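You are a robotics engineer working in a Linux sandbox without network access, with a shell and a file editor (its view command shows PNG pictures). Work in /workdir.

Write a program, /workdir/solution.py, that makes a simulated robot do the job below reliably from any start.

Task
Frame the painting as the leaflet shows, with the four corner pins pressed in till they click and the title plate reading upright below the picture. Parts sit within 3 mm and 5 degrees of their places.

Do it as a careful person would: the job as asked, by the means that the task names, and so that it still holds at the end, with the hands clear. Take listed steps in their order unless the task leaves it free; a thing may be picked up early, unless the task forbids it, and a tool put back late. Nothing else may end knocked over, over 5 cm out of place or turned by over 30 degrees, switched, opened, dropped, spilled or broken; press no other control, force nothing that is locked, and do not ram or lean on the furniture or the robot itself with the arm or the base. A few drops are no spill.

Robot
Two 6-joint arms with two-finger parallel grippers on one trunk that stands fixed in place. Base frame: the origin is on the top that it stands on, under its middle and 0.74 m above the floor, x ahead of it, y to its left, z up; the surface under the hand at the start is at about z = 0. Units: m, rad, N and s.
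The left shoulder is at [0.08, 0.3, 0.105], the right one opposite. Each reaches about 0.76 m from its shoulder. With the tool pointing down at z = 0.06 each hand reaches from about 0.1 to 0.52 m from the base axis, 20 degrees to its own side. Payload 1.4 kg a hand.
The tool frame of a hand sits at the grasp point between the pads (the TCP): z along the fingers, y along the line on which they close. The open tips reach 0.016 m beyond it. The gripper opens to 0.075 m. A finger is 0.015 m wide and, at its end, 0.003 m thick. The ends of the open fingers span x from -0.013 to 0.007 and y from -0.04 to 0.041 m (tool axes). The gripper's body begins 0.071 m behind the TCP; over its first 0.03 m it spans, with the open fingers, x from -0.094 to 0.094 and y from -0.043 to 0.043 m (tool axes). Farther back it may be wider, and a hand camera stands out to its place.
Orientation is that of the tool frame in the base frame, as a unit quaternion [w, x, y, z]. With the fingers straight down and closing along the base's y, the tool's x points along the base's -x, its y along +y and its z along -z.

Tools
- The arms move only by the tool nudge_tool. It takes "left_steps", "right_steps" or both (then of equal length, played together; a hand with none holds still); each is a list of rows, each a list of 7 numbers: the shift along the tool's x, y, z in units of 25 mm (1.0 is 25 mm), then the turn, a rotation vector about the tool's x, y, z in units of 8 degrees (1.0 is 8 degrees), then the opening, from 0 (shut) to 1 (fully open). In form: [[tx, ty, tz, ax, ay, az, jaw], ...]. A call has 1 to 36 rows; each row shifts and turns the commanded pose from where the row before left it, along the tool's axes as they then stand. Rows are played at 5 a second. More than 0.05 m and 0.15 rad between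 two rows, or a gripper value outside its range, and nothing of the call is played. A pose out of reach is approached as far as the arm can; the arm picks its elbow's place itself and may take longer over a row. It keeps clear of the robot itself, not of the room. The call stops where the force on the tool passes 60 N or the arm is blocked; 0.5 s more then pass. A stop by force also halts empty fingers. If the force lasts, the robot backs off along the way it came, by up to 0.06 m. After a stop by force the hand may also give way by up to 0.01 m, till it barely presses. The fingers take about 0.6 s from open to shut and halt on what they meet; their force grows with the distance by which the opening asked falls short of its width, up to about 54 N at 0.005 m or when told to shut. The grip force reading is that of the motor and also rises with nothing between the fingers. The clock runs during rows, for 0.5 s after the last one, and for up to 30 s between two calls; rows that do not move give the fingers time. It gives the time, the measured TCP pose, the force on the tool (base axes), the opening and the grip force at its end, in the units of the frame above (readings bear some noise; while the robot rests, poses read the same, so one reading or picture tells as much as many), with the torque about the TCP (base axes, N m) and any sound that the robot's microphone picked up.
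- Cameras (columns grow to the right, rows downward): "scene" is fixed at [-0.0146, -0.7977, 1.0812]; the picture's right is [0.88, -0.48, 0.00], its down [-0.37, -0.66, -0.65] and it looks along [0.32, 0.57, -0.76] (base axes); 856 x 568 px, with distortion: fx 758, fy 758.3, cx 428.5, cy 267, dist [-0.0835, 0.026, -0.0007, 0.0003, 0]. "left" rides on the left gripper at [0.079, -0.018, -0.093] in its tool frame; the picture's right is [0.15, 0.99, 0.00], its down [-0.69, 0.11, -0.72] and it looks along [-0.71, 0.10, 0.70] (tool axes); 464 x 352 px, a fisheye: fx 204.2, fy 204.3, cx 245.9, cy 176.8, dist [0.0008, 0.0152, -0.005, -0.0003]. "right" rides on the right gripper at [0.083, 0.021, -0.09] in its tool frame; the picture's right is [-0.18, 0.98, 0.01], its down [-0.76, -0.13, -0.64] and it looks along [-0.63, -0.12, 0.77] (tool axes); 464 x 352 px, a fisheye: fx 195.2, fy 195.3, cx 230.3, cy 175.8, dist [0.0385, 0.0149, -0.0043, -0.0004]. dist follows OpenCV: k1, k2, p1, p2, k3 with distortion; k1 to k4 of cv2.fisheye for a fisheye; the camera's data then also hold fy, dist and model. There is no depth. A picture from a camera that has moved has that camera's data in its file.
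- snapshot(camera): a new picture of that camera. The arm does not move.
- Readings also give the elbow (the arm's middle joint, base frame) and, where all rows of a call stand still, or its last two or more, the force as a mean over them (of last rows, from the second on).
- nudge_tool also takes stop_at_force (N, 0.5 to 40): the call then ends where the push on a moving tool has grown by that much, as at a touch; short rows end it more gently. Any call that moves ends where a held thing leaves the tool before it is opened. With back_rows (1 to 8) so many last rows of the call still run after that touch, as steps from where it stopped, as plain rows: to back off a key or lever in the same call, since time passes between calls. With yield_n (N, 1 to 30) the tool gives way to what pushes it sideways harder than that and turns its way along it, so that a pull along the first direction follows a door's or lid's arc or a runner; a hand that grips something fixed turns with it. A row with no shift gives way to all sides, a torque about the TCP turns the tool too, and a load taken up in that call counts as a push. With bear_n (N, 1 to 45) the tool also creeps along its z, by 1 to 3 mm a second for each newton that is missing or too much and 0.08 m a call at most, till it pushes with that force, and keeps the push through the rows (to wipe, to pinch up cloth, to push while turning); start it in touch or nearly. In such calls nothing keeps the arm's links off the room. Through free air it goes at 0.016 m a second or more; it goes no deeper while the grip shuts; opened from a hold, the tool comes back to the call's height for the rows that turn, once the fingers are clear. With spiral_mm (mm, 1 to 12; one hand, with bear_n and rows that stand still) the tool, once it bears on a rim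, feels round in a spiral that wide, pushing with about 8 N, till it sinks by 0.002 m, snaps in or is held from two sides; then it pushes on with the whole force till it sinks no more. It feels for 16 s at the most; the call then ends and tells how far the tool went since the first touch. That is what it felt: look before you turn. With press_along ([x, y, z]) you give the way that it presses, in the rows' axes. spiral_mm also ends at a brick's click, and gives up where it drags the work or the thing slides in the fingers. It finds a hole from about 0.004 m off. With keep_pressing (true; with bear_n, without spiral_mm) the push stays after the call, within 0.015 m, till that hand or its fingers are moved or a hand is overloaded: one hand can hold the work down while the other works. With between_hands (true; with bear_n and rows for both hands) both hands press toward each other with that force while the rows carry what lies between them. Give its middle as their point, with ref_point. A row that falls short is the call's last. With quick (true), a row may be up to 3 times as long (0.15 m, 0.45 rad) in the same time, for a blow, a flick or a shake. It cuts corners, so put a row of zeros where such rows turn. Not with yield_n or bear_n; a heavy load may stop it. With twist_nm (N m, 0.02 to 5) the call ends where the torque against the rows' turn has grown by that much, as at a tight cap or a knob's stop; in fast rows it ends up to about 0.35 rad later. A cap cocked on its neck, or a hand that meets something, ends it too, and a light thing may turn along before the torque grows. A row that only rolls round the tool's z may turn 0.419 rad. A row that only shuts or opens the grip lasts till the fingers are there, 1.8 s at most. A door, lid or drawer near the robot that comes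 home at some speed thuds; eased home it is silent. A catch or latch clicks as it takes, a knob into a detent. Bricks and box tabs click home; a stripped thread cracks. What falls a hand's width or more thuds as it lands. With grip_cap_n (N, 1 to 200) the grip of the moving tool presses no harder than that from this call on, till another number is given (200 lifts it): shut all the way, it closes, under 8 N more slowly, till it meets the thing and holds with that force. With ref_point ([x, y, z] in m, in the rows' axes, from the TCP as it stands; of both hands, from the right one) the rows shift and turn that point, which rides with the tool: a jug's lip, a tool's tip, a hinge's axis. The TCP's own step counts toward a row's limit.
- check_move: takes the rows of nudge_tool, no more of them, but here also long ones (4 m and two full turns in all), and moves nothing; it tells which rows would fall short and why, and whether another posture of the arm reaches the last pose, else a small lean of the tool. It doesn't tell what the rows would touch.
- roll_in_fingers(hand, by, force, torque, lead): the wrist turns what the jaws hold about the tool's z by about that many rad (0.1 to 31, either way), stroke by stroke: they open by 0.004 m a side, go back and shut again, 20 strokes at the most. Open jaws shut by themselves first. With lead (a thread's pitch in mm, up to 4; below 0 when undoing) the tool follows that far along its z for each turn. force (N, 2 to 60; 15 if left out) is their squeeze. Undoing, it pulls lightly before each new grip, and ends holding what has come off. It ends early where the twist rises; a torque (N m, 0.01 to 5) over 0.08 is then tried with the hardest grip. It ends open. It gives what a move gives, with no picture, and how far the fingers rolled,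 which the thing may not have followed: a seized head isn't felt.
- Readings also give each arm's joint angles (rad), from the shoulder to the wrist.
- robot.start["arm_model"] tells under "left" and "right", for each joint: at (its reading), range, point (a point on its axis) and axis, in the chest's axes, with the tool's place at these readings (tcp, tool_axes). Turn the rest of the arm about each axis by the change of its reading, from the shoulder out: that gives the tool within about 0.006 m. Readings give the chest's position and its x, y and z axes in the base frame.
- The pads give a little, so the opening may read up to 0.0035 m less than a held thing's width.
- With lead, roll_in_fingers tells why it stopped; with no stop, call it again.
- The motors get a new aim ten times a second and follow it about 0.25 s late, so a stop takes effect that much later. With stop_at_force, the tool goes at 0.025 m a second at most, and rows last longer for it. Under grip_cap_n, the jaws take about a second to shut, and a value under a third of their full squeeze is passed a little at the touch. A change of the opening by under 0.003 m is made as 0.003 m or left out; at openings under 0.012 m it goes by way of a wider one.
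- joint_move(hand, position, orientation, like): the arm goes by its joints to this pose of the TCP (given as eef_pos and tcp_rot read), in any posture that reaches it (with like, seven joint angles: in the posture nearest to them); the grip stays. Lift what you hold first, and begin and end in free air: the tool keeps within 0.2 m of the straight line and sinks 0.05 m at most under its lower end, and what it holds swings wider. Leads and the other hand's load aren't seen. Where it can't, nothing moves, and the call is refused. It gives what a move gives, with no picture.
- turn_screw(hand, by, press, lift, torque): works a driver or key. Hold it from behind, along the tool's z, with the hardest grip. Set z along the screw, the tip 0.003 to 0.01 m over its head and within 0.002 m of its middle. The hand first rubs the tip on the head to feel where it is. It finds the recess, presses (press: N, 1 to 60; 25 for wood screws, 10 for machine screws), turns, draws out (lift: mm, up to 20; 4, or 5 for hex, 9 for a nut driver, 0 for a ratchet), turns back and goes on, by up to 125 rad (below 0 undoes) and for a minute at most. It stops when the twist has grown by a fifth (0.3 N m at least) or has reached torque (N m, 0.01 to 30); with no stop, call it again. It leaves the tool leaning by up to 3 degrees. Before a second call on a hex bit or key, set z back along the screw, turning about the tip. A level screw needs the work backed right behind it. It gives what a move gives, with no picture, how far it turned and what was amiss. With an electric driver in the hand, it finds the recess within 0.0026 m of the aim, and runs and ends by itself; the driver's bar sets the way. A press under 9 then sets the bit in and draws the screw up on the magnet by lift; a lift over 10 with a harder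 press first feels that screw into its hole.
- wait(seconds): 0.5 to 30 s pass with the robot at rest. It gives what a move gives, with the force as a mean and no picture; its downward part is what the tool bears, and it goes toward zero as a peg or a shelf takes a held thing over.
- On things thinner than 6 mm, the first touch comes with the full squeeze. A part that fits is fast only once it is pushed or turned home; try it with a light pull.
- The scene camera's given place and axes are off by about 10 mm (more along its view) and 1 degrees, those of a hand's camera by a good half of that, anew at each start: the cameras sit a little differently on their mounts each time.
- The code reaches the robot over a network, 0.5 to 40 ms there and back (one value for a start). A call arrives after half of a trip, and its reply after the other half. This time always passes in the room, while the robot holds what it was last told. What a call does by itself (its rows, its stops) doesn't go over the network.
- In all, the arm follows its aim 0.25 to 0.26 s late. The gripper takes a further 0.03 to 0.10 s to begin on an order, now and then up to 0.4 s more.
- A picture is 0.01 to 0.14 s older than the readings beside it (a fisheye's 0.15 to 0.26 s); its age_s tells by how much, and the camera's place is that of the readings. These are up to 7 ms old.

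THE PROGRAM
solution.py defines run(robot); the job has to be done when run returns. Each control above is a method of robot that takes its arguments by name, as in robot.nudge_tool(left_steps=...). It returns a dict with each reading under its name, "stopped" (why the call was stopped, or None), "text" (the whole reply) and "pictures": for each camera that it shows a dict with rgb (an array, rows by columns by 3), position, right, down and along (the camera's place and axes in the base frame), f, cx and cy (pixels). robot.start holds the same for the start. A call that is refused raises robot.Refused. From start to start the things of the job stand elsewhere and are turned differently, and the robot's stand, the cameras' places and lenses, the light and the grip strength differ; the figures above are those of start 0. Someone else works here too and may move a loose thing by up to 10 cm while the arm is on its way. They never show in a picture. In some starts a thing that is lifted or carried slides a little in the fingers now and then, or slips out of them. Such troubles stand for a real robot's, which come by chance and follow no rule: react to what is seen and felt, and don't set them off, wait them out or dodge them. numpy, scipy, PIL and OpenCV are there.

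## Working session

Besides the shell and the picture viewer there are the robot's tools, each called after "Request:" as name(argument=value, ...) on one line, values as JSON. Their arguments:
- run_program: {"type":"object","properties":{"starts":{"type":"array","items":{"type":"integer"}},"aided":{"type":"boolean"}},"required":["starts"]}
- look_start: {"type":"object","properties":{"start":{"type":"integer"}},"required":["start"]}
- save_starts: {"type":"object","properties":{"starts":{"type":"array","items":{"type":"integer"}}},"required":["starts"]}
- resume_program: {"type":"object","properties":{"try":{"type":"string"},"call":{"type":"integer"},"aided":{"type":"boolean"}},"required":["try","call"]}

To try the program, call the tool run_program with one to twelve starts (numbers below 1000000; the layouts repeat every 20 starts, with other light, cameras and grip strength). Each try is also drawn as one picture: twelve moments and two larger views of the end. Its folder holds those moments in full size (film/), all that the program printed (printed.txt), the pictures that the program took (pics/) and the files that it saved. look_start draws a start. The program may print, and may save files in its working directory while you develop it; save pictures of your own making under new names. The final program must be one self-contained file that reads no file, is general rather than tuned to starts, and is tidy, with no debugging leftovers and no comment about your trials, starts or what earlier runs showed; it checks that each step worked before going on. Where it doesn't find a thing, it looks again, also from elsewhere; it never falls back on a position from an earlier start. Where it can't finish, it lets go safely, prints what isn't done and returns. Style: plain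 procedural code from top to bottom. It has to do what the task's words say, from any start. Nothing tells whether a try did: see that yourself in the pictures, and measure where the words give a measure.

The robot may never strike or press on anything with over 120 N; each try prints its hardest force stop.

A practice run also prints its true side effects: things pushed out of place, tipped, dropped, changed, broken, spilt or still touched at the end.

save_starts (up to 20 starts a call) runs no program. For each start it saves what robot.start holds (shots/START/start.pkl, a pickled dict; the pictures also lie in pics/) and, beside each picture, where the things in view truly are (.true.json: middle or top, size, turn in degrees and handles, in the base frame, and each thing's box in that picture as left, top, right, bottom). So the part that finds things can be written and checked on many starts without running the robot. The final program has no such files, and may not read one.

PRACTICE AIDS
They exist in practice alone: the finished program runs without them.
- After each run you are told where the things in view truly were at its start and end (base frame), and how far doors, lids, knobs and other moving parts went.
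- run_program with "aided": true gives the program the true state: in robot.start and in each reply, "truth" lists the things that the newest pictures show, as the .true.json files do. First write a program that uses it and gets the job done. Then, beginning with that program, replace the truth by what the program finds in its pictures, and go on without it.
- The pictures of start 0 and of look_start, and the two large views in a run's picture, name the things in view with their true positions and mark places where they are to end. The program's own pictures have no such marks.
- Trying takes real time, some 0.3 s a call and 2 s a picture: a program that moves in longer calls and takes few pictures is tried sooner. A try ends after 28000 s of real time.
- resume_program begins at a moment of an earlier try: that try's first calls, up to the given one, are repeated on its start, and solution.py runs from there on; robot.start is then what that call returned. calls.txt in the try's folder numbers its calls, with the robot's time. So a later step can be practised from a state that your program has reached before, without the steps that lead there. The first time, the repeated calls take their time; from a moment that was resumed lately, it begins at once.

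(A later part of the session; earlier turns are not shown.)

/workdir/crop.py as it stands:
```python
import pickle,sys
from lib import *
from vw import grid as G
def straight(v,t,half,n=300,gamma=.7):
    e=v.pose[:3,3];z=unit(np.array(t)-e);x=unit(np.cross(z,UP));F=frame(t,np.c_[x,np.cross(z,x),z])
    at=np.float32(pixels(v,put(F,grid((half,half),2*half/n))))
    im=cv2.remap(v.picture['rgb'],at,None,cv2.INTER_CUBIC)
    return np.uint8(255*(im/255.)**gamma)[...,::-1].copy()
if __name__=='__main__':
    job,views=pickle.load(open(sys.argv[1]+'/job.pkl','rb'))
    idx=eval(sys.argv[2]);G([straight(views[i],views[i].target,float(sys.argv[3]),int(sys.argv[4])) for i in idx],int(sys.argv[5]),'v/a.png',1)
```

```bash
cd /workdir && cat src/60_survey.py src/62_looks.py src/70_grasps.py
```

```text
# ---------------------------------------------------------------- finding the parts

MAP_CELL = 0.003
ENOUGH = dict(long=0.52, short=0.52, plate=0.55, pin=0.66)


def look_round(job):
    """Views from above that cover all that the arms can reach."""
    views = []
    for arm in job.arms[::-1]:
        park(job, other(job, arm))
        for x, y in ((0.17, -0.14), (0.2, 0.08), (0.38, 0.1), (0.38, -0.12), (0.28, 0.0)):
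            patch = put(job.board, grid((0.14, 0.14), 0.028).reshape(-1, 3) + (-arm.side * x, y, 0.0))
            covered = sum((view_quality(view, patch) for view in views), job.dice.uniform(size=len(patch)))
            view = go_and_look(job, arm, np.vstack([patch.mean(0), patch[np.argsort(covered)[:50]]]), 0.25, height=0.09)
            views += [view] if view else []
    return views


def view_quality(view, points):
    """How closely and how squarely a view shows the ground at these points."""
    clear = sample(blur(cv2.erode(view.clear, np.ones((9, 9)), borderValue=0), 2), pixels(view, points))
    return clear * (view.pose[2, 3] - points[..., 2]) / norm(points - view.pose[:3, 3]) ** 2


def behind(view, obstacle, points):
    into, half = obstacle
    return hidden(put(into, view.pose[:3, 3]), put(into, points).reshape(-1, 3), np.array([[-half, half]])).reshape(points.shape[:-1])


def colour_map(job, views, places):
    """The colours that the views show at places given in the painting's frame."""
    points = put(job.board, places)
    total, weights = 0.0, 0.01
    for view in views:
        weight = (view_quality(view, points) * ~behind(view, leaflet(job), points))[..., None] ** 3
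        total, weights = total + weight * sample(blur(view.log, 0.7), pixels(view, points)), weights + weight
    return np.float32(total / weights)


def rail_likeness(job, colours, places):
    """Rails are warmer in colour than the table and the canvas, and darker than the board and the mount."""
    on_board, local = within(places, BOARD * job.scale + 0.002), put(inv(job.painting) @ job.board, places)
    on_painting, on_canvas = within(local, MOUNT * job.scale + 0.003), within(local, CANVAS * job.scale - 0.003)
    warm, light = warmth(colours), colours[..., 1]
    dark = (cv2.morphologyEx(light, cv2.MORPH_CLOSE, np.ones((31, 31))) - light) / 0.6 + warm / 0.3
    dark[on_painting] -= np.percentile(dark[on_painting & ~on_canvas], 40)
    return np.where(on_board & ~on_canvas, dark, (warm - np.median(warm[~on_board & (light > 2)])) / 0.2) * (light > 2)


def sightings(job, colours, places, part, count):
    """The level frames at which a colour map most looks like the part."""
    likeness = np.tanh(np.maximum(rail_likeness(job, colours, places) if part.is_rail else brass(colours) / 0.3, 0))
    half = part.points.max(0)[:2] * job.scale
    angles = np.arange(0, 180, dict(pin=180, plate=10).get(part.kind, 3)) * DEG
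    responses = []
    for angle in angles:
        over = np.abs(put(turn(z=-angle), grid([half[0] + 0.02] * 2, MAP_CELL))[..., :2]) - half
        inner, ring, ends = over.max(-1) < 0, (over.max(-1) > 0.003) & (over.max(-1) < 0.013), 1 + 3 * (over[..., 0] > -0.015)
        responses.append(cv2.filter2D(likeness, -1, inner * ends / (inner * ends).sum() - ring * ends / (ring * ends).sum()))
    best, angle = np.max(responses, axis=0), angles[np.argmax(responses, axis=0)]
    found = []
    while len(found) < count and best.max() > 0.1:
        peak = np.unravel_index(best.argmax(), best.shape)
        found.append(flat(*places[peak], angle[peak]))
        best[within(put(inv(found[-1]), places), half * 1.2 + 0.004)] = 0
    return [job.board @ level for level in found]


def grounded(job, part, pose):
    """The pose moved up or down till the part touches the table, the board or the painting or, if small, the frame."""
    rails = [block(rail.pose, *box * job.scale) for rail in job.parts if rail.is_rail and rail.done and not part.is_rail for box in rail.boxes]
    inside = [(put(into @ pose, part.points * job.scale), half) for into, half in floors(job) + fixtures(job)[:2] + rails]
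    return raised(pose, max((half[2] - points[within(points, half[:2]), 2]).max(initial=-1) for points, half in inside))


def lying(job, part, level, roll):
    """The part's pose when it lies along a level frame, rolled by an angle; a pin is tipped toward its head by it."""
    tipped = (turn(y=np.pi / 2 + roll) if part.kind == "pin" else turn(x=roll)) @ frame(-part.middle * job.scale)
    pitches = np.array(dict(pin=[], plate=[5, 15, 25]).get(part.kind, [0.5, 1, 1.5, 2.5, 3.5, 5]))
    poses = [grounded(job, part, level @ turn(y=pitch * DEG) @ tipped) for pitch in np.r_[0, pitches, -pitches]]
    return min(poses, key=lambda pose: put(pose, part.middle * job.scale)[2])


def best_views(job, views, part, pose):
    """The two views that show a part best."""
    points = put(pose, part.points * job.scale)
    worth = [(view_quality(view, points) * ~behind(view, fixtures(job)[-1], points)).mean() * in_sight(view, points).mean() for view in views]
    return [views[i] for i in np.argsort(worth)[:-3:-1] if worth[i] > 0.5 * max(worth)]


def identify(job, views, part, level):
    """Try the ways in which the part could lie at a level frame. Returns the best pose and its score."""
    if part.kind == "pin":
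        ways, leeway = [(yaw, 0, 1.0) for yaw in range(0, 360, 45)] + [(0, 90, 0.85)], (4, 4, 1, 0.1, 1.5, 20)
    elif part.kind == "plate":
        ways, leeway = [(0, roll, 1.0 - 0.1 * (roll % 90 > 0)) for roll in (0, 54, -54, 90, -90, 180)], (4, 4, 1, 2, 3, 6)
    else:
        ways, leeway = [(0, roll, 1.0 if roll == 0 else 0.8) for roll in (0, 90, -90, 180)], (6, 4, 2, 1, 1, 2)
    best = None, 0.0
    for yaw, roll, trust in ways:
        guess = lying(job, part, level @ turn(z=yaw * DEG), roll * DEG)
        fits = [with_title(job, part, *locate(job, part, [view], guess, level_frame(part, guess), leeway, 6), view)
                for view in best_views(job, views, part, guess)]
        score = trust * np.mean([score for _, score in fits] or [0])
        if score > best[1]:
            best = fits[0][0], score
    return best


def same_place(job, part, pose, known):
    """Whether a part at this pose would mostly be where a known part is."""
    mine, theirs = moved(pose, part_balls(job, part)), moved(known.pose, part_balls(job, known))
    return (cdist(mine[:, :2], theirs[:, :2]) < theirs[:, 3] + 0.004 * (part.is_rail or not known.is_rail)).any(1) @ mine[:, 3] > 0.4 * mine[:, 3].sum()


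def find_parts(job, views):
    """Give the parts whose place is not known the best fitting places in the views."""
    places = grid((0.66, 0.39), MAP_CELL)
    colours = colour_map(job, views, places)
    for kinds, count in ((("long", "short"), 6), (("plate",), 3), (("pin",), 10)):
        options = []
        for kind in kinds:
            for part in [part for part in job.parts if part.kind == kind and part.pose is None][:1]:
                options += [identify(job, views, part, level) + (kind,) for level in sightings(job, colours, places, part, count)]
        for pose, score, kind in sorted(options, key=lambda option: -option[1]):
            for part in [part for part in job.parts if part.kind == kind and part.pose is None][:1]:
                if score > ENOUGH[kind] and not any(same_place(job, part, pose, known) for known in job.parts if known.pose is not None):
                    part.pose, part.score = pose, score


def find_all(job, parts):
    """Make sure that at least one of the parts has been found, looking round again where none has."""
    for _ in range(3):
        if any(part.pose is not None for part in parts):
            return
        find_parts(job, look_round(job))
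    if all(part.pose is None for part in parts):
        raise Trouble(f"the {parts[0].name} was not found")


def find_again(job, part, view):
    """Refine a part's pose in a fresh view, or search the view for it where it has moved. Tells whether it was found."""
    leeway = dict(pin=(2, 5, 0.8, 0.1, 1, 5), plate=(2.5, 2.5, 0.8, 1.5, 2, 3)).get(part.kind, (5, 5, 1.5, 0.5, 1.5, 4))
    pose, part.score = with_title(job, part, *locate(job, part, [view], part.pose, level_frame(part, part.pose), leeway, 8), view)
    keep("again", job, part, view)  #DEBUG
    if part.score < ENOUGH[part.kind] - 0.12 * (part.seat is not None):
        say("  not at its place", part.name, round(part.score, 2))  #DEBUG
        part.pose = part.seat = None
        find_parts(job, [view])
        return part.pose is not None
    if part.is_rail:
        resting = lying(job, part, level_frame(part, pose), round(math.atan2(pose[2, 1], pose[2, 2]) / (np.pi / 2)) * np.pi / 2)
        if norm(holes_of(job, part, resting) - holes_of(job, part, pose)).max() < 0.006:
            pose, _ = locate(job, part, [view], resting, level_frame(part, resting), (3, 2, 0.05, 0.05, 0.03, 1), 3)
    part.pose = pose
    return True


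def nearer_arm_first(job, point):
    return sorted(job.arms, key=lambda arm: norm(arm.base - point))


def close_look(job, points, distance, liking=from_above, height=0.05):
    """A view of the points by the nearer arm that is free and can take one, or None."""
    for arm in nearer_arm_first(job, points[0]):
        if arm.held is None:
            if other(job, arm).held is None:
                park(job, other(job, arm))
            view = go_and_look(job, arm, points, distance, liking, height)
            if view is not None:
                return view
    return None


def inspect(job, part):
    """Take a close look at a lying part, and at the plate's face. Returns the view if the part was found in it."""
    for _ in range(2):
        points = put(part.pose, np.vstack([part.middle, part.points[::5]]) * job.scale)
        facing = unit(1.2 * UP + part.pose[:3, 2] * (part.kind == "plate"))
        view = close_look(job, points, 0.17 if part.is_rail else 0.15, lambda eye, target: unit(eye - target) @ facing)
        if view is None:
            raise Trouble(f"no camera can get near the {part.name}")
        if not part.is_rail and part.seat is None:
            pose, score = identify(job, [view], part, level_frame(part, part.pose))
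            part.pose = pose if score > ENOUGH[part.kind] else part.pose
        if not find_again(job, part, view):
            return None
        if part.kind != "plate" or read_title(job, part.pose, view) is not None:
            break
    return view


def views_of_painting(job, marks, distance):
    """Views tied to the canvas that show each of the marks on the frame from two well separated sides."""
    views, rings = [], np.vstack([rim(mark, 0.012, count=12)[:, :3] for mark in marks])
    points = np.vstack([marks.mean(0), rings, put(job.painting, grid(CANVAS * job.scale * 0.7, 0.07).reshape(-1, 3))])

    def liking(eye, target):
        apart = [norm(unit(eye - mark) - unit(view.pose[:3, 3] - mark)) for view in views for mark in marks]
        return 0.5 * min(apart + [0.8]) + min(unit(eye - marks)[:, 2].min(), 0.65)

    for _ in range(4):
        view = close_look(job, points, distance, liking)
        if view is not None and (anchor if views else follow_painting)(job, view):
            views.append(view)
        if np.min(sum(in_sight(view, rings).reshape(len(marks), -1).all(1) for view in views)) >= 2:
            break
    if not views:
        raise Trouble("the painting is out of sight")
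    return views


def sort_long_rails(job):
    """Returns the plain long rail and the one that is drilled for the plate."""
    rails = [part for part in job.parts if part.kind == "long"]
    for part in rails:
        find_all(job, [part])
        view = inspect(job, part)
        if view is None:
            raise Trouble(f"the {part.name} has gone from its place")
        places = grid((0.006, 0.003), 0.001).reshape(-1, 3) + UP * RAIL_HEIGHT * job.scale
        part.drilled = sum(darkness(view, part.pose, places + (x * job.scale, 0, 0), PEG_HOLE) for x in (-PEG_PLACE, PEG_PLACE)).max()
    say("drilled", [round(part.drilled, 2) for part in rails])  #DEBUG
    return sorted(rails, key=lambda part: part.drilled)


# ---------------------------------------------------------------- choosing how to hold a part

HOVER = 0.035


def holds_for(job, part):
    """All ways to hold a part: the arm, the hand's pose in the part's frame, the width between the pads and a cost."""
    if part.kind in job.holds:
        return job.holds[part.kind]
    if part.is_rail:
        places = np.r_[np.arange(-0.075, 0.08, 0.025), -part.span - 0.02, part.span + 0.02]
        pinches = [(frame((x, 0, 0)) @ turn(x=roll), width, 8 * abs(x) + 3 * (abs(x) > 0.1) + roll) for x in places
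                   for roll, width in ((0, 2 * RAIL_HALF), (np.pi / 2, RAIL_HEIGHT))]
    elif part.kind == "pin":
        pinches = [(frame(), 2 * HEAD[0][0], 0.0),
                   (frame(part.boxes.mean((0, 1)) * 2 - part.middle) @ turn(x=np.pi / 2), HEAD[-1][1] - SHAFT[-1][1], 3.0)]
    else:
        body = frame(UP * PLATE[2] / 2 - part.middle)
        pinches = [(body, 2 * PLATE[1], 0.0), (body @ turn(z=np.pi / 2), 2 * PLATE[0], 1.0), (body @ turn(x=np.pi / 2), PLATE[2], 1.0)]
    holds = job.holds[part.kind] = []
    for arm, (pinch, width, cost), lean, flip, depth in product(job.arms, pinches, range(0, 360, 9), (0, np.pi), (0.004, 0.002, 0.0)):
        hand = frame(part.middle) @ pinch
        hand = frame(hand[:3, 3] * job.scale, hand[:3, :3]) @ turn(y=lean * DEG) @ turn(z=flip) @ DOWN @ frame(UP * depth)
        room = gap(moved(hand, hand_shape(arm, 0)[-15:]), [block(frame(), part.points.min(0), part.points.max(0))])
        if room > 0.02:
            holds.append(SimpleNamespace(arm=arm, hand=hand, width=width * job.scale, cost=cost + 100 * (0.004 - depth) + 0.02 / room))
    return holds


def finger_room(arm, hand, opening, things):
    """The hand's room from obstacles, allowing for more doubt farther from the fingertips."""
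    shape = hand_shape(arm, min(opening, FULL_OPENING))
    return gap(moved(hand, np.c_[shape[:, :3], shape[:, 3] - 0.04 * shape[:, 2]]), things)


def strain(job, hold, pose, things, worst=np.inf):
    """How awkward it is to use a hold on a part at this pose; infinite where it cannot be done or exceeds the worst."""
    arm, hand = hold.arm, pose @ hold.hand
    cost = hold.cost + 3 * (1 + hand[2, 2])
    if hand[2, 2] > -0.5 or abs(hand[2, 1]) > 0.6 or cost > worst:
        return np.inf
    joints = joints_for(arm, hand)
    ease = min(slack(arm, joints), slack(arm, joints_for(arm, raised(hand, HOVER))))
    cost += 0.1 / max(ease, 0.01) + 5 * max(0, 0.9 - joints[2])
    if ease < 0.07 or cost > worst:
        return np.inf
    room = min(finger_room(arm, hand, hold.width + 0.008, things), finger_room(arm, hand, hold.width, things))
    if room < 0.001 or elbow_room(job, arm, joints, hold.width + 0.008, alone=True) < 0.004:
        return np.inf
    return cost + 0.002 / room + 3 * abs(hand[2, 1])


def alike(part, pose):
    """The poses in which a part looks the same as in this one."""
    return [pose @ turn(z=angle) for angle in np.arange(0, 2 * np.pi, 2 * np.pi / dict(pin=24, plate=1).get(part.kind, 2))]


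def rolled(part, pose):
    """The poses that a lying part may have once the fingers have shut on it: they square a rail, and a pin is round."""
    if part.kind == "pin":
        return [pose @ turn(z=math.atan2(pose[2, 1], pose[2, 0]) + angle * DEG) for angle in (0, -15, 15, -30, 30)]
    if part.is_rail:
        return [pose @ frame(part.middle) @ turn(x=-wrapped(math.atan2(pose[2, 1], pose[2, 2]), np.pi / 2)) @ frame(-part.middle)]
    return [pose]


def easiest(job, holds, poses, things, worst=np.inf):
    """For each hold that can be used at one of the poses: its least strain, the hold and that pose."""
    options = []
    for hold in holds:
        best = worst, None
        for pose in poses:
            cost = strain(job, hold, pose, things, best[0])
            if cost < best[0]:
                best = cost, pose
        options += [(best[0], hold, best[1])] * (best[1] is not None)
    return sorted(options, key=lambda option: option[0])


def things_near(job, part, pose):
    return [thing for thing in clutter(job, part) + floors(job) if distance_to(thing, pose[:3, 3]) < 0.25]


def best_move(job, part, takes, goals):
    """The cheapest of the ways to take a part that also lets it be set down at one of the goals, or None."""
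    move, things = None, things_near(job, part, goals[0])
    for cost, hold, start in takes:
        for more, _, goal in easiest(job, [hold], goals, things, move.cost - cost if move else np.inf):
            move = SimpleNamespace(cost=cost + more, hold=hold, start=start, goal=goal)
    return move


def ways_to_take(job, part, pose, holds):
    return easiest(job, holds, rolled(part, pose), things_near(job, part, pose))


def resting_places(job, part):
    """Poses, drawn at random, in which the part could lie on the board or the table well clear of everything."""
    balls, things = part_balls(job, part), clutter(job, part) + furniture(job) + [block(job.painting, *np.outer((-1, 1), np.r_[MOUNT + 0.01, 0.05]))]
    for x, y, yaw in job.dice.uniform([-0.4, -0.3, -np.pi], [0.5, 0.14, np.pi], (4000, 3)):
        level = flat(x, y, 0, yaw)
        ends = put(level, grid((np.abs(balls[:, :3]).max(), 0), 0.005)[0])
        if within(ends, BOARD * job.scale - 0.02).mean() > 0.8 or not within(ends, BOARD * job.scale + 0.025).any():
            pose = lying(job, part, job.board @ level, job.dice.choice([-np.pi / 2, 0, np.pi / 2]) * (part.kind == "plate"))
            if gap(moved(pose, balls), things) > 0.025 and put(job.board, ends)[:, 0].min() > 0.14:
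                yield pose


def detour(job, part, takes, at_goal):
    """A move that lays the part down where it can be taken better, or None. at_goal lists the holds that suit its seat."""
    best = None
    for pose, _ in zip(resting_places(job, part), range(120)):
        onward, things = 25 + 5 * abs(pose[2, 2] - 1), things_near(job, part, pose)
        for cost, hold, _ in at_goal:
            onward = min([onward] + [cost + more for more, _, _ in easiest(job, [hold], rolled(part, pose), things, onward - cost)])
        move = best_move(job, part, takes, rolled(part, pose)) if best is None or onward < best.cost else None
        if move and (best is None or 0.6 * move.cost + onward < best.cost):
            best, best.cost = move, 0.6 * move.cost + onward
    return best


def handiness(job, part, goals):
    """A rough cost of getting the part to one of the goals, which are given in the painting's frame."""
    takes = ways_to_take(job, part, part.pose, holds_for(job, part))
    move = best_move(job, part, takes, [job.painting @ goal for goal in goals])
    return min(move.cost if move else 99, 7 + takes[0][0] if takes else 99)


def next_move(job, part, goals, detours):
    """The move that best brings the part on toward one of the goals, or None, and whether it ends there."""
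    holds = holds_for(job, part)
    takes = ways_to_take(job, part, part.pose, holds)
    direct = best_move(job, part, takes, goals)
    if not takes or direct and direct.cost < 6 + 3 * detours:
        return direct, True
    other_way = detour(job, part, takes, easiest(job, holds, goals, things_near(job, part, goals[0])))
    if direct and (other_way is None or direct.cost < other_way.cost + 2 + 3 * detours):
        return direct, True
    return other_way, False
```

```bash
cd /workdir && cat src/72_handling.py src/80_rails.py
```

```text
# ---------------------------------------------------------------- taking and carrying

def hover(job, arm, hand, jaw=None):
    """Go to just above a pose of the hand, with the other arm out of the way, and take a picture."""
    park(job, other(job, arm))
    travel(job, arm, joints_for(arm, raised(hand, HOVER)), jaw)
    return look(job, arm.name)


def lower(job, arm, hand, tolerance=0.0012):
    """Come down from above to a pose in free air, correcting on the way."""
    for height in (0.02, 0.008):
        glide(job, arm, raised(hand, height), 0.006)
    steer(job, arm, np.zeros(3), hand[:3, 3], tolerance, 5)


def rise(job, arm, back=(0, 0, 0), height=HOVER):
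    """Draw back from a touch, then go straight up."""
    start = frame(back) @ hand_now(arm)
    play(job, arm, [joints_for(arm, start)] * 2 + line(arm, start, raised(start, height + 0.005), 0.006))


def widest_opening(job, part, hold, hand, most=0.026):
    """How far the fingers can open round a part without touching anything else."""
    things = clutter(job, part)
    for extra in np.arange(most, 0.008, -0.003):
        if min(finger_room(hold.arm, raised(hand, up), hold.width + extra, things) for up in (0, 0.01, 0.02)) > 0.003:
            return hold.width + extra
    return hold.width + 0.008


def take(job, part, move):
    """Pick a part up, after a last look at it from just above. Tells whether it is in the hand."""
    hold, arm = move.hold, move.hold.arm
    planned = move.start @ hold.hand
    pinch = inv(part.pose) @ planned
    if not find_again(job, part, hover(job, arm, planned, FULL_OPENING)):
        return False
    hand = part.pose @ pinch
    say("take", part.name, arm.name, "score", round(part.score, 2), mm(inv(planned) @ hand), "cost", round(move.cost, 1), hand[:3, 2].round(2))  #DEBUG
    if norm((hand - planned)[:3, 3]) > 0.009 or norm(rotvec(inv(planned) @ hand)) > 0.2:
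        return False
    set_jaw(job, arm, widest_opening(job, part, hold, hand))
    lower(job, arm, hand)
    set_jaw(job, arm, 0.0)
    off = inv(hand_now(arm)) @ hand
    say("  opening", arm.opening, round(hold.width, 4), mm(off))  #DEBUG
    if not -0.004 < arm.opening - hold.width < 0.0015:
        set_jaw(job, arm, max(arm.opening, hold.width) + 0.008)
        rise(job, arm)
        return False
    arm.held, part.hold, part.seat = part, hold, None
    part.grip = frame(off[:3, 3] * [1, 0, 1], rot(rotvec(off) * [0, 1, 0])) @ inv(hold.hand)
    rise(job, arm)
    return True


def still_held(arm):
    part = arm.held
    if arm.opening < 0.003:
        part.pose = part.grip = arm.held = None
        raise Trouble(f"the {part.name} slipped out of the fingers")


def check_grip(job, arm, view):
    """Make sure that the part is still held, and see whether it has slid in the fingers."""
    still_held(arm)
    part, hand = arm.held, view.pose @ inv(arm.mount)
    if part.is_rail:
        pivot, leeway = hand @ frame(axes=part.grip[:3, :3]), (6, 1, 2, 0.2, 2, 0.7)
    else:
        pivot, leeway = hand, (3, 0.7, 1.5, 0.5, 3, 1)
    pose, score = locate(job, part, [view], hand @ part.grip, pivot, leeway, 10)
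    slip = inv(hand) @ pose @ inv(part.grip)
    say("  in hand", round(score, 2), mm(slip), arm.opening)  #DEBUG
    keep("hand", job, part, view)  #DEBUG
    if score > 0.35:
        trust = 1.0 if norm(slip[:3, 3]) > 0.004 or norm(rotvec(slip)) > 2.5 * DEG else 0.4
        part.grip = frame(trust * slip[:3, 3], rot(trust * rotvec(slip))) @ part.grip


def bring(job, arm, goal):
    """Carry the held part to just above a pose given in the painting's frame."""
    for _ in range(3):
        planned = job.painting @ goal @ inv(arm.held.grip)
        view = hover(job, arm, planned)
        follow_painting(job, view)
        check_grip(job, arm, view)
        if norm((job.painting @ goal @ inv(arm.held.grip) - planned)[:3, 3]) < 0.012:
            return view
    raise Trouble("the painting or the part in the hand keeps moving")


def let_go(job, arm, extra=0.01):
    part = arm.held
    part.pose, part.grip, arm.held = hand_now(arm) @ part.grip, None, None
    set_jaw(job, arm, arm.opening + extra)


def lay_down(job, arm, pose):
    """Lay the held part down at a free place."""
    check_grip(job, arm, hover(job, arm, pose @ inv(arm.held.grip)))
    lower(job, arm, raised(pose, 0.001) @ inv(arm.held.grip), 0.002)
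    let_go(job, arm)
    rise(job, arm)


def empty_hands(job):
    """Lay down whatever is held."""
    for arm in job.arms:
        part = arm.held
        if part is not None:
            rise(job, arm, height=0.02)
            hold = SimpleNamespace(arm=arm, hand=inv(part.grip), width=part.hold.width, cost=0.0)
            move = detour(job, part, [(0.0, hold, None), (1.0, part.hold, None)], [])
            if move is None:
                raise Trouble(f"there is no place to lay the {part.name} down")
            lay_down(job, arm, move.goal)


def slide(job, arm, way, target):
    """Move the hand in a direction till it is level with a point, or till something holds it back by a few newtons."""
    for stroke in range(6):
        short = (target - hand_now(arm)[:3, 3]) @ way
        if short > 0.0005:
            shift(job, arm, way * (min(0.7 * short + 0.0005, 0.0025) if stroke else short), 0.0015)


def poke_pose(job, spot, way):
    """The arm whose shut fingertips best push on a spot in a level direction, with its poses before and at the touch."""
    best, things = (np.inf, None, None, None), [thing for thing in clutter(job) + floors(job) if distance_to(thing, spot) < 0.2]
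    for arm, yaw, lean, side in product(job.arms, range(0, 360, 15), range(-40, 41, 10), range(-30, 31, 15)):
        hand = flat(*spot, math.atan2(way[1], way[0]) + yaw * DEG) @ turn(y=lean * DEG) @ turn(x=side * DEG) @ DOWN
        balls = moved(hand, hand_balls(0))
        ahead, height = (balls[:, :3] - spot) @ way + balls[:, 3], balls[:, 2] - spot[2]
        tip, flank = ahead[height < 0.006].max(), ahead[height < 0.016].max()
        hold = SimpleNamespace(arm=arm, hand=frame(-way * (flank + 0.008)) @ hand, width=0.0, cost=400 * (flank - tip))
        cost = strain(job, hold, frame(), things, best[0])
        if cost < best[0]:
            best = cost, arm, hold.hand, frame(-way * (tip + flank) / 2) @ hand
    return best[1:]


def poke(job, spot, way, distance):
    """Push lightly on a spot with the shut fingertips; spot and direction are in the painting's frame. Tells whether a hand could."""
    arm, start, touch = poke_pose(job, put(job.painting, spot), job.painting[:3, :3] @ way)
    if arm is None:
        return False
    start, end = inv(job.painting) @ start, put(inv(job.painting), touch[:3, 3]) + np.multiply(way, distance)
    follow_painting(job, hover(job, arm, job.painting @ start, 0.0))
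    lower(job, arm, job.painting @ start)
    slide(job, arm, job.painting[:3, :3] @ way, put(job.painting, end))
    say("  poke", arm.name, start[:3, 2].round(2), start[:3, 0].round(2), ((put(inv(job.painting), hand_now(arm)[:3, 3]) - end) * 1000).round(1), arm.force)  #DEBUG
    rise(job, arm, job.painting[:3, :3] @ way * -0.006)
    return True


def draw(job, part, way, distance):
    """Move a laid rail sideways with the inside of one finger. The direction is in the painting's frame."""
    holds = [hold for hold in holds_for(job, part) if abs(hold.hand[0, 3]) < 0.08]
    for _, hold, start in ways_to_take(job, part, job.painting @ raised(part.seat, 0.003), holds)[:1]:
        hand = inv(job.painting) @ frame((part.pose - start)[:3, 3] * [1, 1, 0]) @ start @ hold.hand
        follow_painting(job, hover(job, hold.arm, job.painting @ hand, hold.width + 0.014))
        hand, way = job.painting @ hand, job.painting[:3, :3] @ way
        lower(job, hold.arm, hand)
        slide(job, hold.arm, way, hand[:3, 3] + way * (0.007 + distance))
        say("  draw", part.name, hold.arm.name, round(distance, 4), ((hand_now(hold.arm) - hand)[:3, 3] @ job.painting[:3, :3] * 1000).round(1))  #DEBUG
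        rise(job, hold.arm, -0.006 * way)


def jostle(job, part):
    """Push a part that the fingers cannot get round toward more open ground."""
    balls, things = moved(part.pose, part_balls(job, part)), clutter(job, part) + furniture(job)
    strokes = [(ball, rot(UP * angle * DEG)[:, 0]) for ball in balls[::1 + len(balls) // 6] for angle in range(0, 360, 30)]
    strokes.sort(key=lambda stroke: job.dice.uniform(0, 0.005) - gap(moved(frame(0.025 * stroke[1]), balls), things))
    for ball, way in strokes:
        spot = np.r_[ball[:2], put(part.pose, part.middle)[2] - 0.003] - way * ball[3]
        track = np.c_[np.linspace(spot - 0.012 * way, spot + 0.022 * way, 9), np.full(9, 0.004)]
        if gap(track, things) > 0.002 and poke(job, put(inv(job.painting), spot), way @ job.painting[:3, :3], 0.025):
            return
    raise Trouble(f"the {part.name} lies where no hand can get at it")


def fetch(job, parts, goals_for):
    """Get one of the parts into a hand, held so that it can be put at one of its goals. Returns the arm and that goal.

    goals_for(part) lists the goals in the painting's frame. Where need be, the part is laid down and taken anew.
    """
    part, detours = None, 0
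    for attempt in range(10):
        if part is None or attempt % 3 == 0:
            find_all(job, parts)
            part = min((part for part in parts if part.pose is not None), key=lambda part: handiness(job, part, goals_for(part)))
        if not inspect(job, part):
            part = None
            continue
        move, last = next_move(job, part, [job.painting @ goal for goal in goals_for(part)], detours)
        say("plan", part.name, put(inv(job.board), part.pose[:3, 3]).round(3), move and (round(move.cost, 1), last))  #DEBUG
        if move is None:
            jostle(job, part)
        elif take(job, part, move):
            if last:
                return move.hold.arm, inv(job.painting) @ move.goal
            lay_down(job, move.hold.arm, move.goal)
            detours += 1
    raise Trouble(f"the {parts[0].name} could not be picked up")


# ---------------------------------------------------------------- the rails

SHY = 0.012


def seat_of(job, kind, side):
    """A rail's place in the painting's frame, on the side where x or y has the given sign."""
    return flat(0, side * CORNER[1] * job.scale, 0, 0) if kind == "long" else flat(side * CORNER[0] * job.scale, 0, 0, np.pi / 2)


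def misses(job, part):
    """How far a laid rail's two holes are from their places, in the painting's frame."""
    return holes_of(job, part, inv(job.painting) @ part.pose) - holes_of(job, part, part.seat)


def see_rail(job, part):
    """Measure by its holes how a rail lies at its seat. Returns how far they are from their places."""
    guesses = holes_of(job, part, job.painting @ part.seat)
    views = views_of_painting(job, guesses, 0.16)
    keep("rail", job, part, views)  #DEBUG
    if part.kind == "long":
        part.pose, score = locate(job, part, views, job.painting @ part.seat, job.painting @ part.seat, (4, 3, 0.05, 0.05, 0.03, 1), 8)
        found = score > 0.45
    else:
        (a, first), (b, second) = (find_hole(views, frame(guess, job.painting[:3, :3]) @ frame((0, -0.006, 0.005)),
                                             HOLE_RADIUS * job.scale, (0.01, 0.018, 0.008)) for guess in guesses)
        along = unit(b - a)
        across = unit(np.cross(UP, along))
        found = min(first, second) >= 2 and abs(norm(b - a) - 2 * part.span * job.scale) < 0.003
        if found:
            part.pose = frame((a + b) / 2, np.c_[along, across, np.cross(along, across)]) @ frame(-UP * RAIL_HEIGHT * job.scale)
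    say("  see", part.name, found, (misses(job, part) * 1000).round(1).tolist()); truth(job, "")  #DEBUG
    if not found:
        raise Trouble(f"the {part.name} does not lie as it should")
    return misses(job, part)


def clear_the_way(job):
    """Lay aside what lies where the frame is to be, the uppermost first."""
    reach = (CORNER + OVERHANG) * job.scale + 0.012
    for _ in range(12):
        zone = block(job.painting, (-reach[0], -reach[1] - 0.025, -0.03), (*reach, 0.05))
        loose = [part for part in job.parts if part.pose is not None and part.seat is None]
        in_the_way = [part for part in loose if gap(moved(part.pose, part_balls(job, part)), [zone]) < 0]
        if not in_the_way:
            return
        part = max(in_the_way, key=lambda part: put(part.pose, part.middle)[2])
        if inspect(job, part):
            holds = holds_for(job, part)
            move = detour(job, part, ways_to_take(job, part, part.pose, holds), [(0.0, hold, None) for hold in holds[::5]])
            say("clear", part.name, move and move.cost)  #DEBUG
            if move is None:
                jostle(job, part)
            elif take(job, part, move):
                lay_down(job, move.hold.arm, move.goal)


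def lay_long_rail(job, part, side):
    """Set a long rail down beside the raised canvas and draw it against it with the outer finger."""
    seat = seat_of(job, "long", side)
    arm, goal = fetch(job, [part], lambda part: alike(part, frame((0, side * 0.005, 0.0015)) @ seat))
    bring(job, arm, goal)
    hand, inward = job.painting @ goal @ inv(part.grip), -side * job.painting[:3, 1]
    lower(job, arm, hand)
    let_go(job, arm, 0.005)
    slide(job, arm, UP, hand[:3, 3] + 0.001 * UP)
    slide(job, arm, inward, hand[:3, 3] + 0.009 * inward)
    rise(job, arm, -0.003 * inward)
    part.pose, part.seat = job.painting @ seat, seat
    for _ in range(4):
        x, y, _ = see_rail(job, part).T
        if abs(x[0]) > 0.006 or np.abs(y).max() > 0.008:
            break
        if (side * y).min() < -0.002:
            draw(job, part, (0, side, 0), 0.002 - (side * y).min())
        elif (side * y).max() > 0.0015:
            draw(job, part, (0, -side, 0), 0.002 + (side * y).mean())
        else:
            part.done = True
            return
    raise Trouble(f"the {part.name} does not lie along the canvas")


def lap(job, arm, goal, side):
    """Work the held short rail into the long rails' notches: its inner edge dips in first and sweeps them into line."""
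    part, out = arm.held, side * job.painting[:3, 0]
    notches = [side * misses(job, rail)[:, 0].mean() for rail in job.parts if rail.kind == "long"]
    level = frame(axes=(turn(y=side * 16 * DEG) @ goal)[:3, :3])

    def hand(outward, depth, roll):
        place = side * (CORNER[0] * job.scale + outward), -SHY, (RAIL_HEIGHT + RAIL_HALF * math.sin(roll * DEG)) * job.scale - depth
        return job.painting @ frame(place) @ turn(y=-side * roll * DEG) @ level @ inv(part.grip)

    def rep(tag): say("  ", tag, ((put(inv(job.painting) @ hand_now(arm), part.grip[:3, 3]) - (side * CORNER[0] * job.scale, 0, 0)) * 1000).round(1), arm.force[2], end="")  #DEBUG
    lower(job, arm, hand(max(notches) + 0.006, 0.003, 16), 0.0009)
    rep("lowered")  #DEBUG
    swept = hand(min(notches) - 0.003, 0.003, 16)
    slide(job, arm, -out, swept[:3, 3])
    rep("swept")  #DEBUG
    glide(job, arm, frame(out * ((hand_now(arm) - swept)[:3, 3] @ out)) @ hand(min(notches) - 0.007, 0.007, 0), 0.003)
    rep("down")  #DEBUG
    slide(job, arm, out, hand(0.0025, 0.007, 0)[:3, 3])
    rep("back")  #DEBUG


def lay_short_rail(job, side):
    """Lap a short rail a little shy of its place, then push it along by its end till it drops flush."""
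    seat = seat_of(job, "short", side)
    loose = [part for part in job.parts if part.kind == "short" and not part.done]
    tried = [part for part in loose if part.pose is not None and within(put(inv(job.painting), part.pose[:3, 3]), MOUNT + 0.02)]
    dipped = frame(seat[:3, 3] + (side * 0.004, -SHY, RAIL_HEIGHT * job.scale)) @ turn(y=-side * 16 * DEG) @ turn(z=np.pi / 2)
    arm, goal = fetch(job, tried or loose, lambda part: alike(part, dipped))
    part = arm.held
    bring(job, arm, goal)
    lap(job, arm, goal, side)
    let_go(job, arm)
    rise(job, arm)
    part.seat = seat
    settle(job, part, side)


def settle(job, part, side):
    """Coax a lapped short rail down flush: push it along, draw the top rail in under it, or draw it off the canvas's edge."""
    top = max((rail for rail in job.parts if rail.kind == "long"), key=lambda rail: rail.seat[1, 3])
    pokes = draws = outward = 0
    while True:
        x, y, z = see_rail(job, part).T
        if z.mean() < 0.0011 and z.max() < 0.002:
            part.done = True
            return
        if z.mean() > 0.0105 or y.mean() > 0.006 or pokes + draws > 5 or outward > 1:
            raise Trouble(f"the {part.name} does not drop into the notches")
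        if z.max() < 0.0055:
            draw(job, part, (side, 0, 0), 0.0015)
            outward += 1
        elif z[0] < 0.0055 and pokes > draws:
            draw(job, top, (0, -1, 0), 0.002 + misses(job, top)[:, 1].mean())
            draws += 1
        else:
            end = put(inv(job.painting) @ part.pose, np.array([-part.span - OVERHANG, 0, 0]) * job.scale)
            poke(job, np.r_[end[:2], 0.011], (0, 1, 0), 0.0017 - y.mean() + 0.0007 * pokes)
            pokes += 1
```

```bash
cd /workdir && cat src/84_pins.py src/90_run.py; cat t40.py; cat data.py ed.py
```

```text
# ---------------------------------------------------------------- pins and plate

def sockets(job, part, pose):
    """The holes that take the part's shaft or pegs when it sits at a pose, their radius, and how far those stand out."""
    places, radius, length = ([0], HOLE_RADIUS, -SHAFT[-1][1]) if part.kind == "pin" else ([-PEG_PLACE, PEG_PLACE], PEG_HOLE, -PEG[-1][1])
    return put(pose, np.outer(places, (job.scale, 0, 0))), radius * job.scale, length * job.scale


def crosswise(eye, target, views):
    """How nearly an eye looks at a target from the side, for the view to which it stands most across."""
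    ways = unit((np.array([eye] + [view.pose[:3, 3] for view in views]) - target) * [1, 1, 0.3])
    return np.abs(np.cross(ways[0], ways)[:, 2]).max()


def watch(job, arm, seat, views):
    """Place the other hand's camera to see the held part over its seat from a new side. Returns its view or None."""
    holes, _, length = sockets(job, arm.held, job.painting @ seat)
    points = [hole + UP * np.linspace(0, length * 0.6 + 0.008, 8)[:, None] for hole in holes]
    points = np.vstack([holes.mean(0)] + points + [put(job.painting, job.spots[:2 * len(holes)] * job.scale)])

    def liking(eye, target):
        return crosswise(eye, target, views) - 1.5 * abs(from_above(eye, target) - 0.5)

    return go_and_look(job, other(job, arm), points, 0.13, liking, 0.035, 2.2)


def tie_to_holes(job, arm, seat, view):
    """Correct a view's pose by the holes under the held part. Tells whether it shows any."""
    holes, radius, _ = sockets(job, arm.held, job.painting @ seat)
    known = anchor(job, view)
    local = inv(hand_now(arm) @ arm.held.grip)
    holes = [hole for hole in holes if not hidden(put(local, view.pose[:3, 3]), put(local, rim(hole, radius)[:, :3]), arm.held.boxes[:1] * job.scale).any()]
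    found = [find_hole([view], frame(hole), radius, (0.004, 0.004, 0.002)) + (hole,) for hole in holes]
    errors = [hole - place for place, seen, hole in found if seen]
    say("    view", view.arm.name, known, (np.array(errors) * 1000).round(1).tolist(), (put(inv(job.painting @ frame(seat[:3, 3])), view.pose[:3, 3]) * 100).round(), end="")  #DEBUG
    if errors:
        view.pose = frame(np.mean(errors, axis=0)) @ view.pose
    return bool(errors)


def sight(job, arm, seat):
    """Measure from two sides how the held part stands over the holes of its seat, and note that in its grip."""
    part, views, own = arm.held, [], look(job, arm.name)
    for attempt in range(4):
        view = watch(job, arm, seat, views) if attempt else own
        if view is not None and tie_to_holes(job, arm, seat, view):
            views.append(view)
            if crosswise(view.pose[:3, 3], hand_now(arm)[:3, 3], views) > 0.6:
                break
    else:
        views += [own] * all(view is not own for view in views)
    guess = hand_now(arm) @ part.grip
    pivot = frame(guess[:3, 3], hand_now(arm)[:3, :3])
    pose, score = locate(job, part, views, guess, pivot, (2.5, 2, 2.5, 1, 5, 1.5), 10)
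    say("  sight", round(score, 2), mm(inv(job.painting @ seat) @ pose), "change", mm(inv(pivot) @ pose @ inv(guess) @ pivot))  #DEBUG
    if score > 0.4:
        part.grip = inv(hand_now(arm)) @ pose
    keep("sight", job, part, views)  #DEBUG


def askew(job, arm, seat):
    """How far the held part is turned from its seat, in units of what its holes put up with."""
    leeway = (3, 3, 360) if arm.held.kind == "pin" else (3, 1.5, 0.7)
    return norm(rotvec(inv(job.painting @ seat) @ hand_now(arm) @ arm.held.grip) / DEG / leeway)


def ease_off(job, arm, lag):
    """Stop pressing: command where the arm is, plus the lag that it had in free air."""
    play(job, arm, np.linspace(aimed(arm), arm.joints + lag, 5)[1:])


def dip(job, arm, seat):
    """Ease the held part's shaft or pegs down into their holes till they meet something. Returns how deep they got."""
    _, _, length = sockets(job, arm.held, seat)
    tip, hole = put(arm.held.grip, -UP * length), put(job.painting, seat[:3, 3])
    for step in range(14):
        miss = hole - put(hand_now(arm), tip)
        if miss[2] > -0.003 and norm(miss[:2]) < 0.0004 + 0.00004 * step:
            break
        shift(job, arm, np.r_[0.7 * miss[:2], np.clip(0.6 * (miss[2] + 0.0015), -0.002, 0.002)], 0.003)
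    say("  dip", step, (miss @ job.painting[:3, :3] * -1000).round(1), round(askew(job, arm, seat), 1), round(arm.force[2]), end=" ->")  #DEBUG
    lag, free = aimed(arm) - arm.joints, arm.force[2]
    for _ in range(11):
        if arm.force[2] < free + 9 and miss[2] < length + 0.002:
            shift(job, arm, np.r_[0.5 * miss[:2], -0.0025 if miss[2] < 0.004 else -0.004], 0.0015)
            miss = hole - put(hand_now(arm), tip)
            say((miss @ job.painting[:3, :3] * -1000).round(1), round(arm.force[2]), end="")  #DEBUG
    truth(job, "", (arm.held.kind,))  #DEBUG
    ease_off(job, arm, lag)
    return miss[2] if norm(miss[:2]) < 0.005 else 0.0


def insert(job, arm, seat):
    """Bring the held part's shaft or pegs into their holes with no force, and let go. seat is in the painting's frame."""
    part = arm.held
    _, _, length = sockets(job, part, seat)
    bring(job, arm, raised(seat, length - 0.012))
    poised = job.painting @ raised(seat, length + 0.009)
    lower(job, arm, poised @ inv(part.grip), 0.002)
    for attempt in range(10):
        still_held(arm)
        sight(job, arm, seat)
        far_off = askew(job, arm, seat) > 2.5
        for _ in range(2):
            if askew(job, arm, seat) > 1:
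                glide(job, arm, poised @ inv(part.grip), 0.004)
        if far_off and attempt % 2 == 0:
            continue
        depth = dip(job, arm, seat)
        if depth > 0.006:
            part.seat, part.squared = seat, hand_now(arm)[:3, 1] @ job.painting[:3, :3]
            let_go(job, arm)
            rise(job, arm)
            truth(job, "", (part.kind,))  #DEBUG
            return
        rise(job, arm, height=0.005 + depth)
    raise Trouble(f"the {part.name} does not go into its hole")


def press(job, part, width, force):
    """Press a part down in its seat till it clicks or up to a force. Returns how far it stood proud before.

    With a width it is gripped, across the way that it was last gripped, which sets it straight; else shut fingertips push on its top.
    """
    height = 0.0035 if width else part.points[:, 2].max() + 0.004
    hands = [turn(z=yaw * DEG) @ turn(y=lean * DEG) @ DOWN for yaw, lean in product(range(0, 360, 15), range(-35, 36, 5))]
    holds = [SimpleNamespace(arm=arm, hand=hand, width=width, cost=6 * norm(hand[:2, 2]) + 2 * abs(hand[:3, 1] @ part.squared))
             for arm, hand in product(job.arms, hands)]
    spot = put(inv(job.painting) @ part.pose, UP * height)
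    options = easiest(job, holds, [job.painting @ frame(spot)], things_near(job, part, part.pose))
    if not options:
        raise Trouble(f"no hand can press on the {part.name}")
    arm, hand = options[0][1].arm, options[0][1].hand
    view = hover(job, arm, job.painting @ frame(spot) @ hand, 0.05)
    follow_painting(job, view)
    pose, score = locate(job, part, [view], part.pose, job.painting @ part.seat, (1, 1, 5, 4, 4, 0.5), 10)
    keep("press", job, part, view)  #DEBUG
    part.pose, part.squared = pose if score > 0.45 else part.pose, hand[:3, 1]
    hand = frame(put(part.pose, UP * height), job.painting[:3, :3]) @ hand
    set_jaw(job, arm, 2.2 * width)
    lower(job, arm, hand)
    lag, clicks = aimed(arm) - arm.joints, job.clicks
    set_jaw(job, arm, 0.0)
    there = abs(arm.opening - width) < 0.004
    say("  press", arm.name, round(score, 2), mm(inv(job.painting @ part.seat) @ pose), hand[:3, 2].round(2), arm.opening, end="")  #DEBUG
    for _ in range(22):
        if there and job.clicks == clicks and arm.force[2] < force:
            shift(job, arm, np.r_[0.4 * (hand - hand_now(arm))[:2, 3], -0.004], 0.002)
            say(((hand_now(arm) - hand)[:3, 3] @ job.painting[:3, :3] * 1000).round().astype(int), round(arm.force[2]), end="")  #DEBUG
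    ease_off(job, arm, lag)
    set_jaw(job, arm, 1.8 * width)
    rise(job, arm)
    truth(job, "", (part.kind,))  #DEBUG
    if not there:
        part.pose = part.seat = None
        raise Trouble(f"the {part.name} is not in its hole")
    return (part.pose - job.painting @ part.seat)[2, 3]


def set_pin(job, sign):
    """Put a pin into a corner's hole and press it in till it clicks."""
    seat = frame(np.r_[sign * CORNER, RAIL_HEIGHT] * job.scale)
    pins = [part for part in job.parts if part.kind == "pin" and not part.done]
    if all(part.seat is None for part in pins):
        arm, goal = fetch(job, pins, lambda part: alike(part, raised(seat, 0.009)))
        job.clicks = 0
        insert(job, arm, raised(goal, -0.009))
    part = next(part for part in pins if part.seat is not None)
    for width in np.array([2, 2, 0]) * HEAD[0][0] * job.scale:
        if job.clicks or press(job, part, width, 45) < 0.0015 or job.clicks:
            part.pose, part.done = job.painting @ part.seat, True
            return
    raise Trouble(f"a {part.name} does not click in")


def set_plate(job):
    """Put the title plate upright into the bottom rail's holes and see that it sits flat."""
    seat = flat(0, -CORNER[1] * job.scale, RAIL_HEIGHT * job.scale, 0)
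    part = next(part for part in job.parts if part.kind == "plate")
    arm, _ = fetch(job, [part], lambda part: [raised(seat, 0.001)])
    insert(job, arm, seat)
    for force in (15, 30, 45, 0):
        views = views_of_painting(job, sockets(job, part, raised(job.painting @ seat, PLATE[2]))[0], 0.15)
        guess = job.painting @ seat
        part.pose, score = with_title(job, part, *locate(job, part, views, guess, guess, (1.5, 1.5, 3, 3, 3, 1), 10), views[0])
        off = inv(guess) @ part.pose
        say("  plate", round(score, 2), mm(off)); keep("plate", job, part, views)  #DEBUG
        if score > ENOUGH["plate"] and norm(off[:3, 3]) < 0.002 and norm(rotvec(off)) < 3.5 * DEG:
            part.done = True
            return
        if not force or score < ENOUGH["plate"] or norm(off[:2, 3]) > 0.003 or norm(rotvec(off)) > 15 * DEG:
            raise Trouble(f"the {part.name} does not sit upright in its holes")
        press(job, part, 0.0, force)


# ---------------------------------------------------------------- the job

def persist(job, step, *arguments):
    """Do a step, and where it goes wrong lay down what is held and begin it again."""
    for tries_left in range(5, -1, -1):
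        try:
            empty_hands(job)
            return step(job, *arguments)
        except Trouble as trouble:
            say("TROUBLE", trouble)  #DEBUG
            if not tries_left:
                raise
        finally:  #DEBUG
            mark(job, step.__name__)  #DEBUG


def withdraw(job):
    """Take both hands, open, clear of the work."""
    for arm in job.arms:
        park(job, arm)
        set_jaw(job, arm, FULL_OPENING)


def frame_painting(job):
    find_painting(job)
    persist(job, calibrate)
    persist(job, find_all, job.parts)
    persist(job, clear_the_way)
    plain, drilled = persist(job, sort_long_rails)
    persist(job, lay_long_rail, plain, 1)
    persist(job, lay_long_rail, drilled, -1)
    for side in (1, -1):
        persist(job, lay_short_rail, side)
    for part in job.parts:
        if not part.done:
            part.pose = None
    for sign in sorted(SIGNS):
        persist(job, set_pin, sign)
    persist(job, set_plate)


def run(robot):
    job = make_job(robot)
    try:
        frame_painting(job)
    except (Trouble, robot.Refused) as trouble:
        print(f"Stopped because {trouble}. Not in place: {', '.join(part.name for part in job.parts if not part.done)}.")
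    try:
        persist(job, withdraw)
    except (Trouble, robot.Refused) as trouble:
        print(f"The hands are not clear because {trouble}.")
from data import *
for n in range(21):
    f=sorted(glob.glob(f'/workdir/runs/01[5-8]_start{n}/job.pkl'))[-1]
    job,(cv,sv,t0,t1)=pickle.load(open(f,'rb'))
    A=[t for t in t0 if 'pin' in t['name']];B=[t for t in t1 if 'pin' in t['name']]
    o=[]
    for a in {tuple(a['centre']):a for a in A}.values():
        b=min(B,key=lambda b:norm(np.subtract(a['centre'],b['centre'])))
        p=put(inv(job.board),a['centre'])
        o.append(f"({p[0]:.2f},{p[1]:.2f}) y{wrapped(a['yaw']-heading(job.board)/DEG,360):.0f} d{norm(np.subtract(a['centre'],b['centre']))*1000:.0f}/{wrapped(b['yaw']-a['yaw'],360):.0f}")
    print(n,' | '.join(o))
import glob
from crop import *
np.set_printoptions(precision=3,suppress=True,linewidth=200)
def fat(v):
    v.rgb=np.float32(v.picture['rgb']/getattr(v.arm,'cast',1));v.log=np.log(v.rgb+10);return v
def get(n):
    f=sorted(glob.glob(f'/workdir/runs/01[5-8]_start{n}/job.pkl'))[-1]
    job,(cv,sv,t0,t1)=pickle.load(open(f,'rb'))
    balance_colours(job,[fat(v) for v in cv])
    return job,[fat(v) for v in sv],t0,t1
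def show(job,part,v,pose,K=5,size=(300,300),centre=(0,0,0)):
    u=pixels(v,put(pose,centre));c=np.array(size)/2
    im=cv2.warpAffine(v.picture['rgb'],np.array([[K,0,c[0]-K*u[0]],[0,K,c[1]-K*u[1]]]),size,flags=cv2.INTER_CUBIC);im=np.uint8(255*(im/255)**.65)[...,::-1].copy()
    P=outline_of(job,part,pose,False)(v.pose[:3,3])[:,:3]
    for q,ok in zip(pixels(v,P),in_sight(v,P)): cv2.circle(im,np.int32(np.round((q-u)*K+c)),1,(0,255,0) if ok else (255,0,0),-1)
    return im
def K(f):
    job,(part,vs)=pickle.load(open(f,'rb')); return job,part,[fat(v) for v in vs]
def plan_crop(v,pose,half,n=160,gamma=.7):
    at=np.float32(pixels(v,put(pose,grid((half,half),2*half/n)[::-1])))
    return np.uint8(255*(cv2.remap(v.picture['rgb'],at,None,cv2.INTER_CUBIC)/255.)**gamma)[...,::-1].copy()
def mm(off):
    return f"{np.round(off[:3, 3] * 1000, 2)} {np.round(rotvec(off) / DEG, 2)}"
def fresh(part):
    q=make_part(part.name,part.kind); part.solids,part.points,part.boxes=q.solids,q.points,q.boxes
def show2(job,part,v,poses,marks,centre,K=5,size=(330,400)):
    u=pixels(v,centre);c=np.array(size)/2
    im=cv2.warpAffine(v.picture['rgb'],np.array([[K,0,c[0]-K*u[0]],[0,K,c[1]-K*u[1]]]),size,flags=cv2.INTER_CUBIC);im=np.uint8(255*(im/255)**.65)[...,::-1].copy()
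    for pose,col in zip(poses,[(0,255,0),(0,0,255)]):
        P=outline_of(job,part,pose,False)(v.pose[:3,3])[:,:3]
        for q,ok in zip(pixels(v,P),in_sight(v,P)): cv2.circle(im,np.int32(np.round((q-u)*K+c)),1,col if ok else (255,0,0),-1)
    for q in pixels(v,marks): cv2.circle(im,np.int32(np.round((q-u)*K+c)),1,(255,255,0),-1)
    return im
import re
def sub(f,a,b):
    f='src/'+f; s=open(f).read(); assert s.count(a)==1,(f,a,s.count(a)); open(f,'w').write(s.replace(a,b))
def fun(f,name,new):
    """replace top-level function `name` (with decorators) by text (may be empty)"""
    f='src/'+f; s=open(f).read()
    m=re.search(r'^(@\w+\n)?def '+name+r'\(.*?(?=^\S|\Z)',s,re.S|re.M); assert m,(f,name)
    end=m.end(); tail='\n\n' if end<len(s) else ''
    open(f,'w').write(s[:m.start()]+(new.strip('\n')+'\n'+tail if new else '')+s[end:])
```

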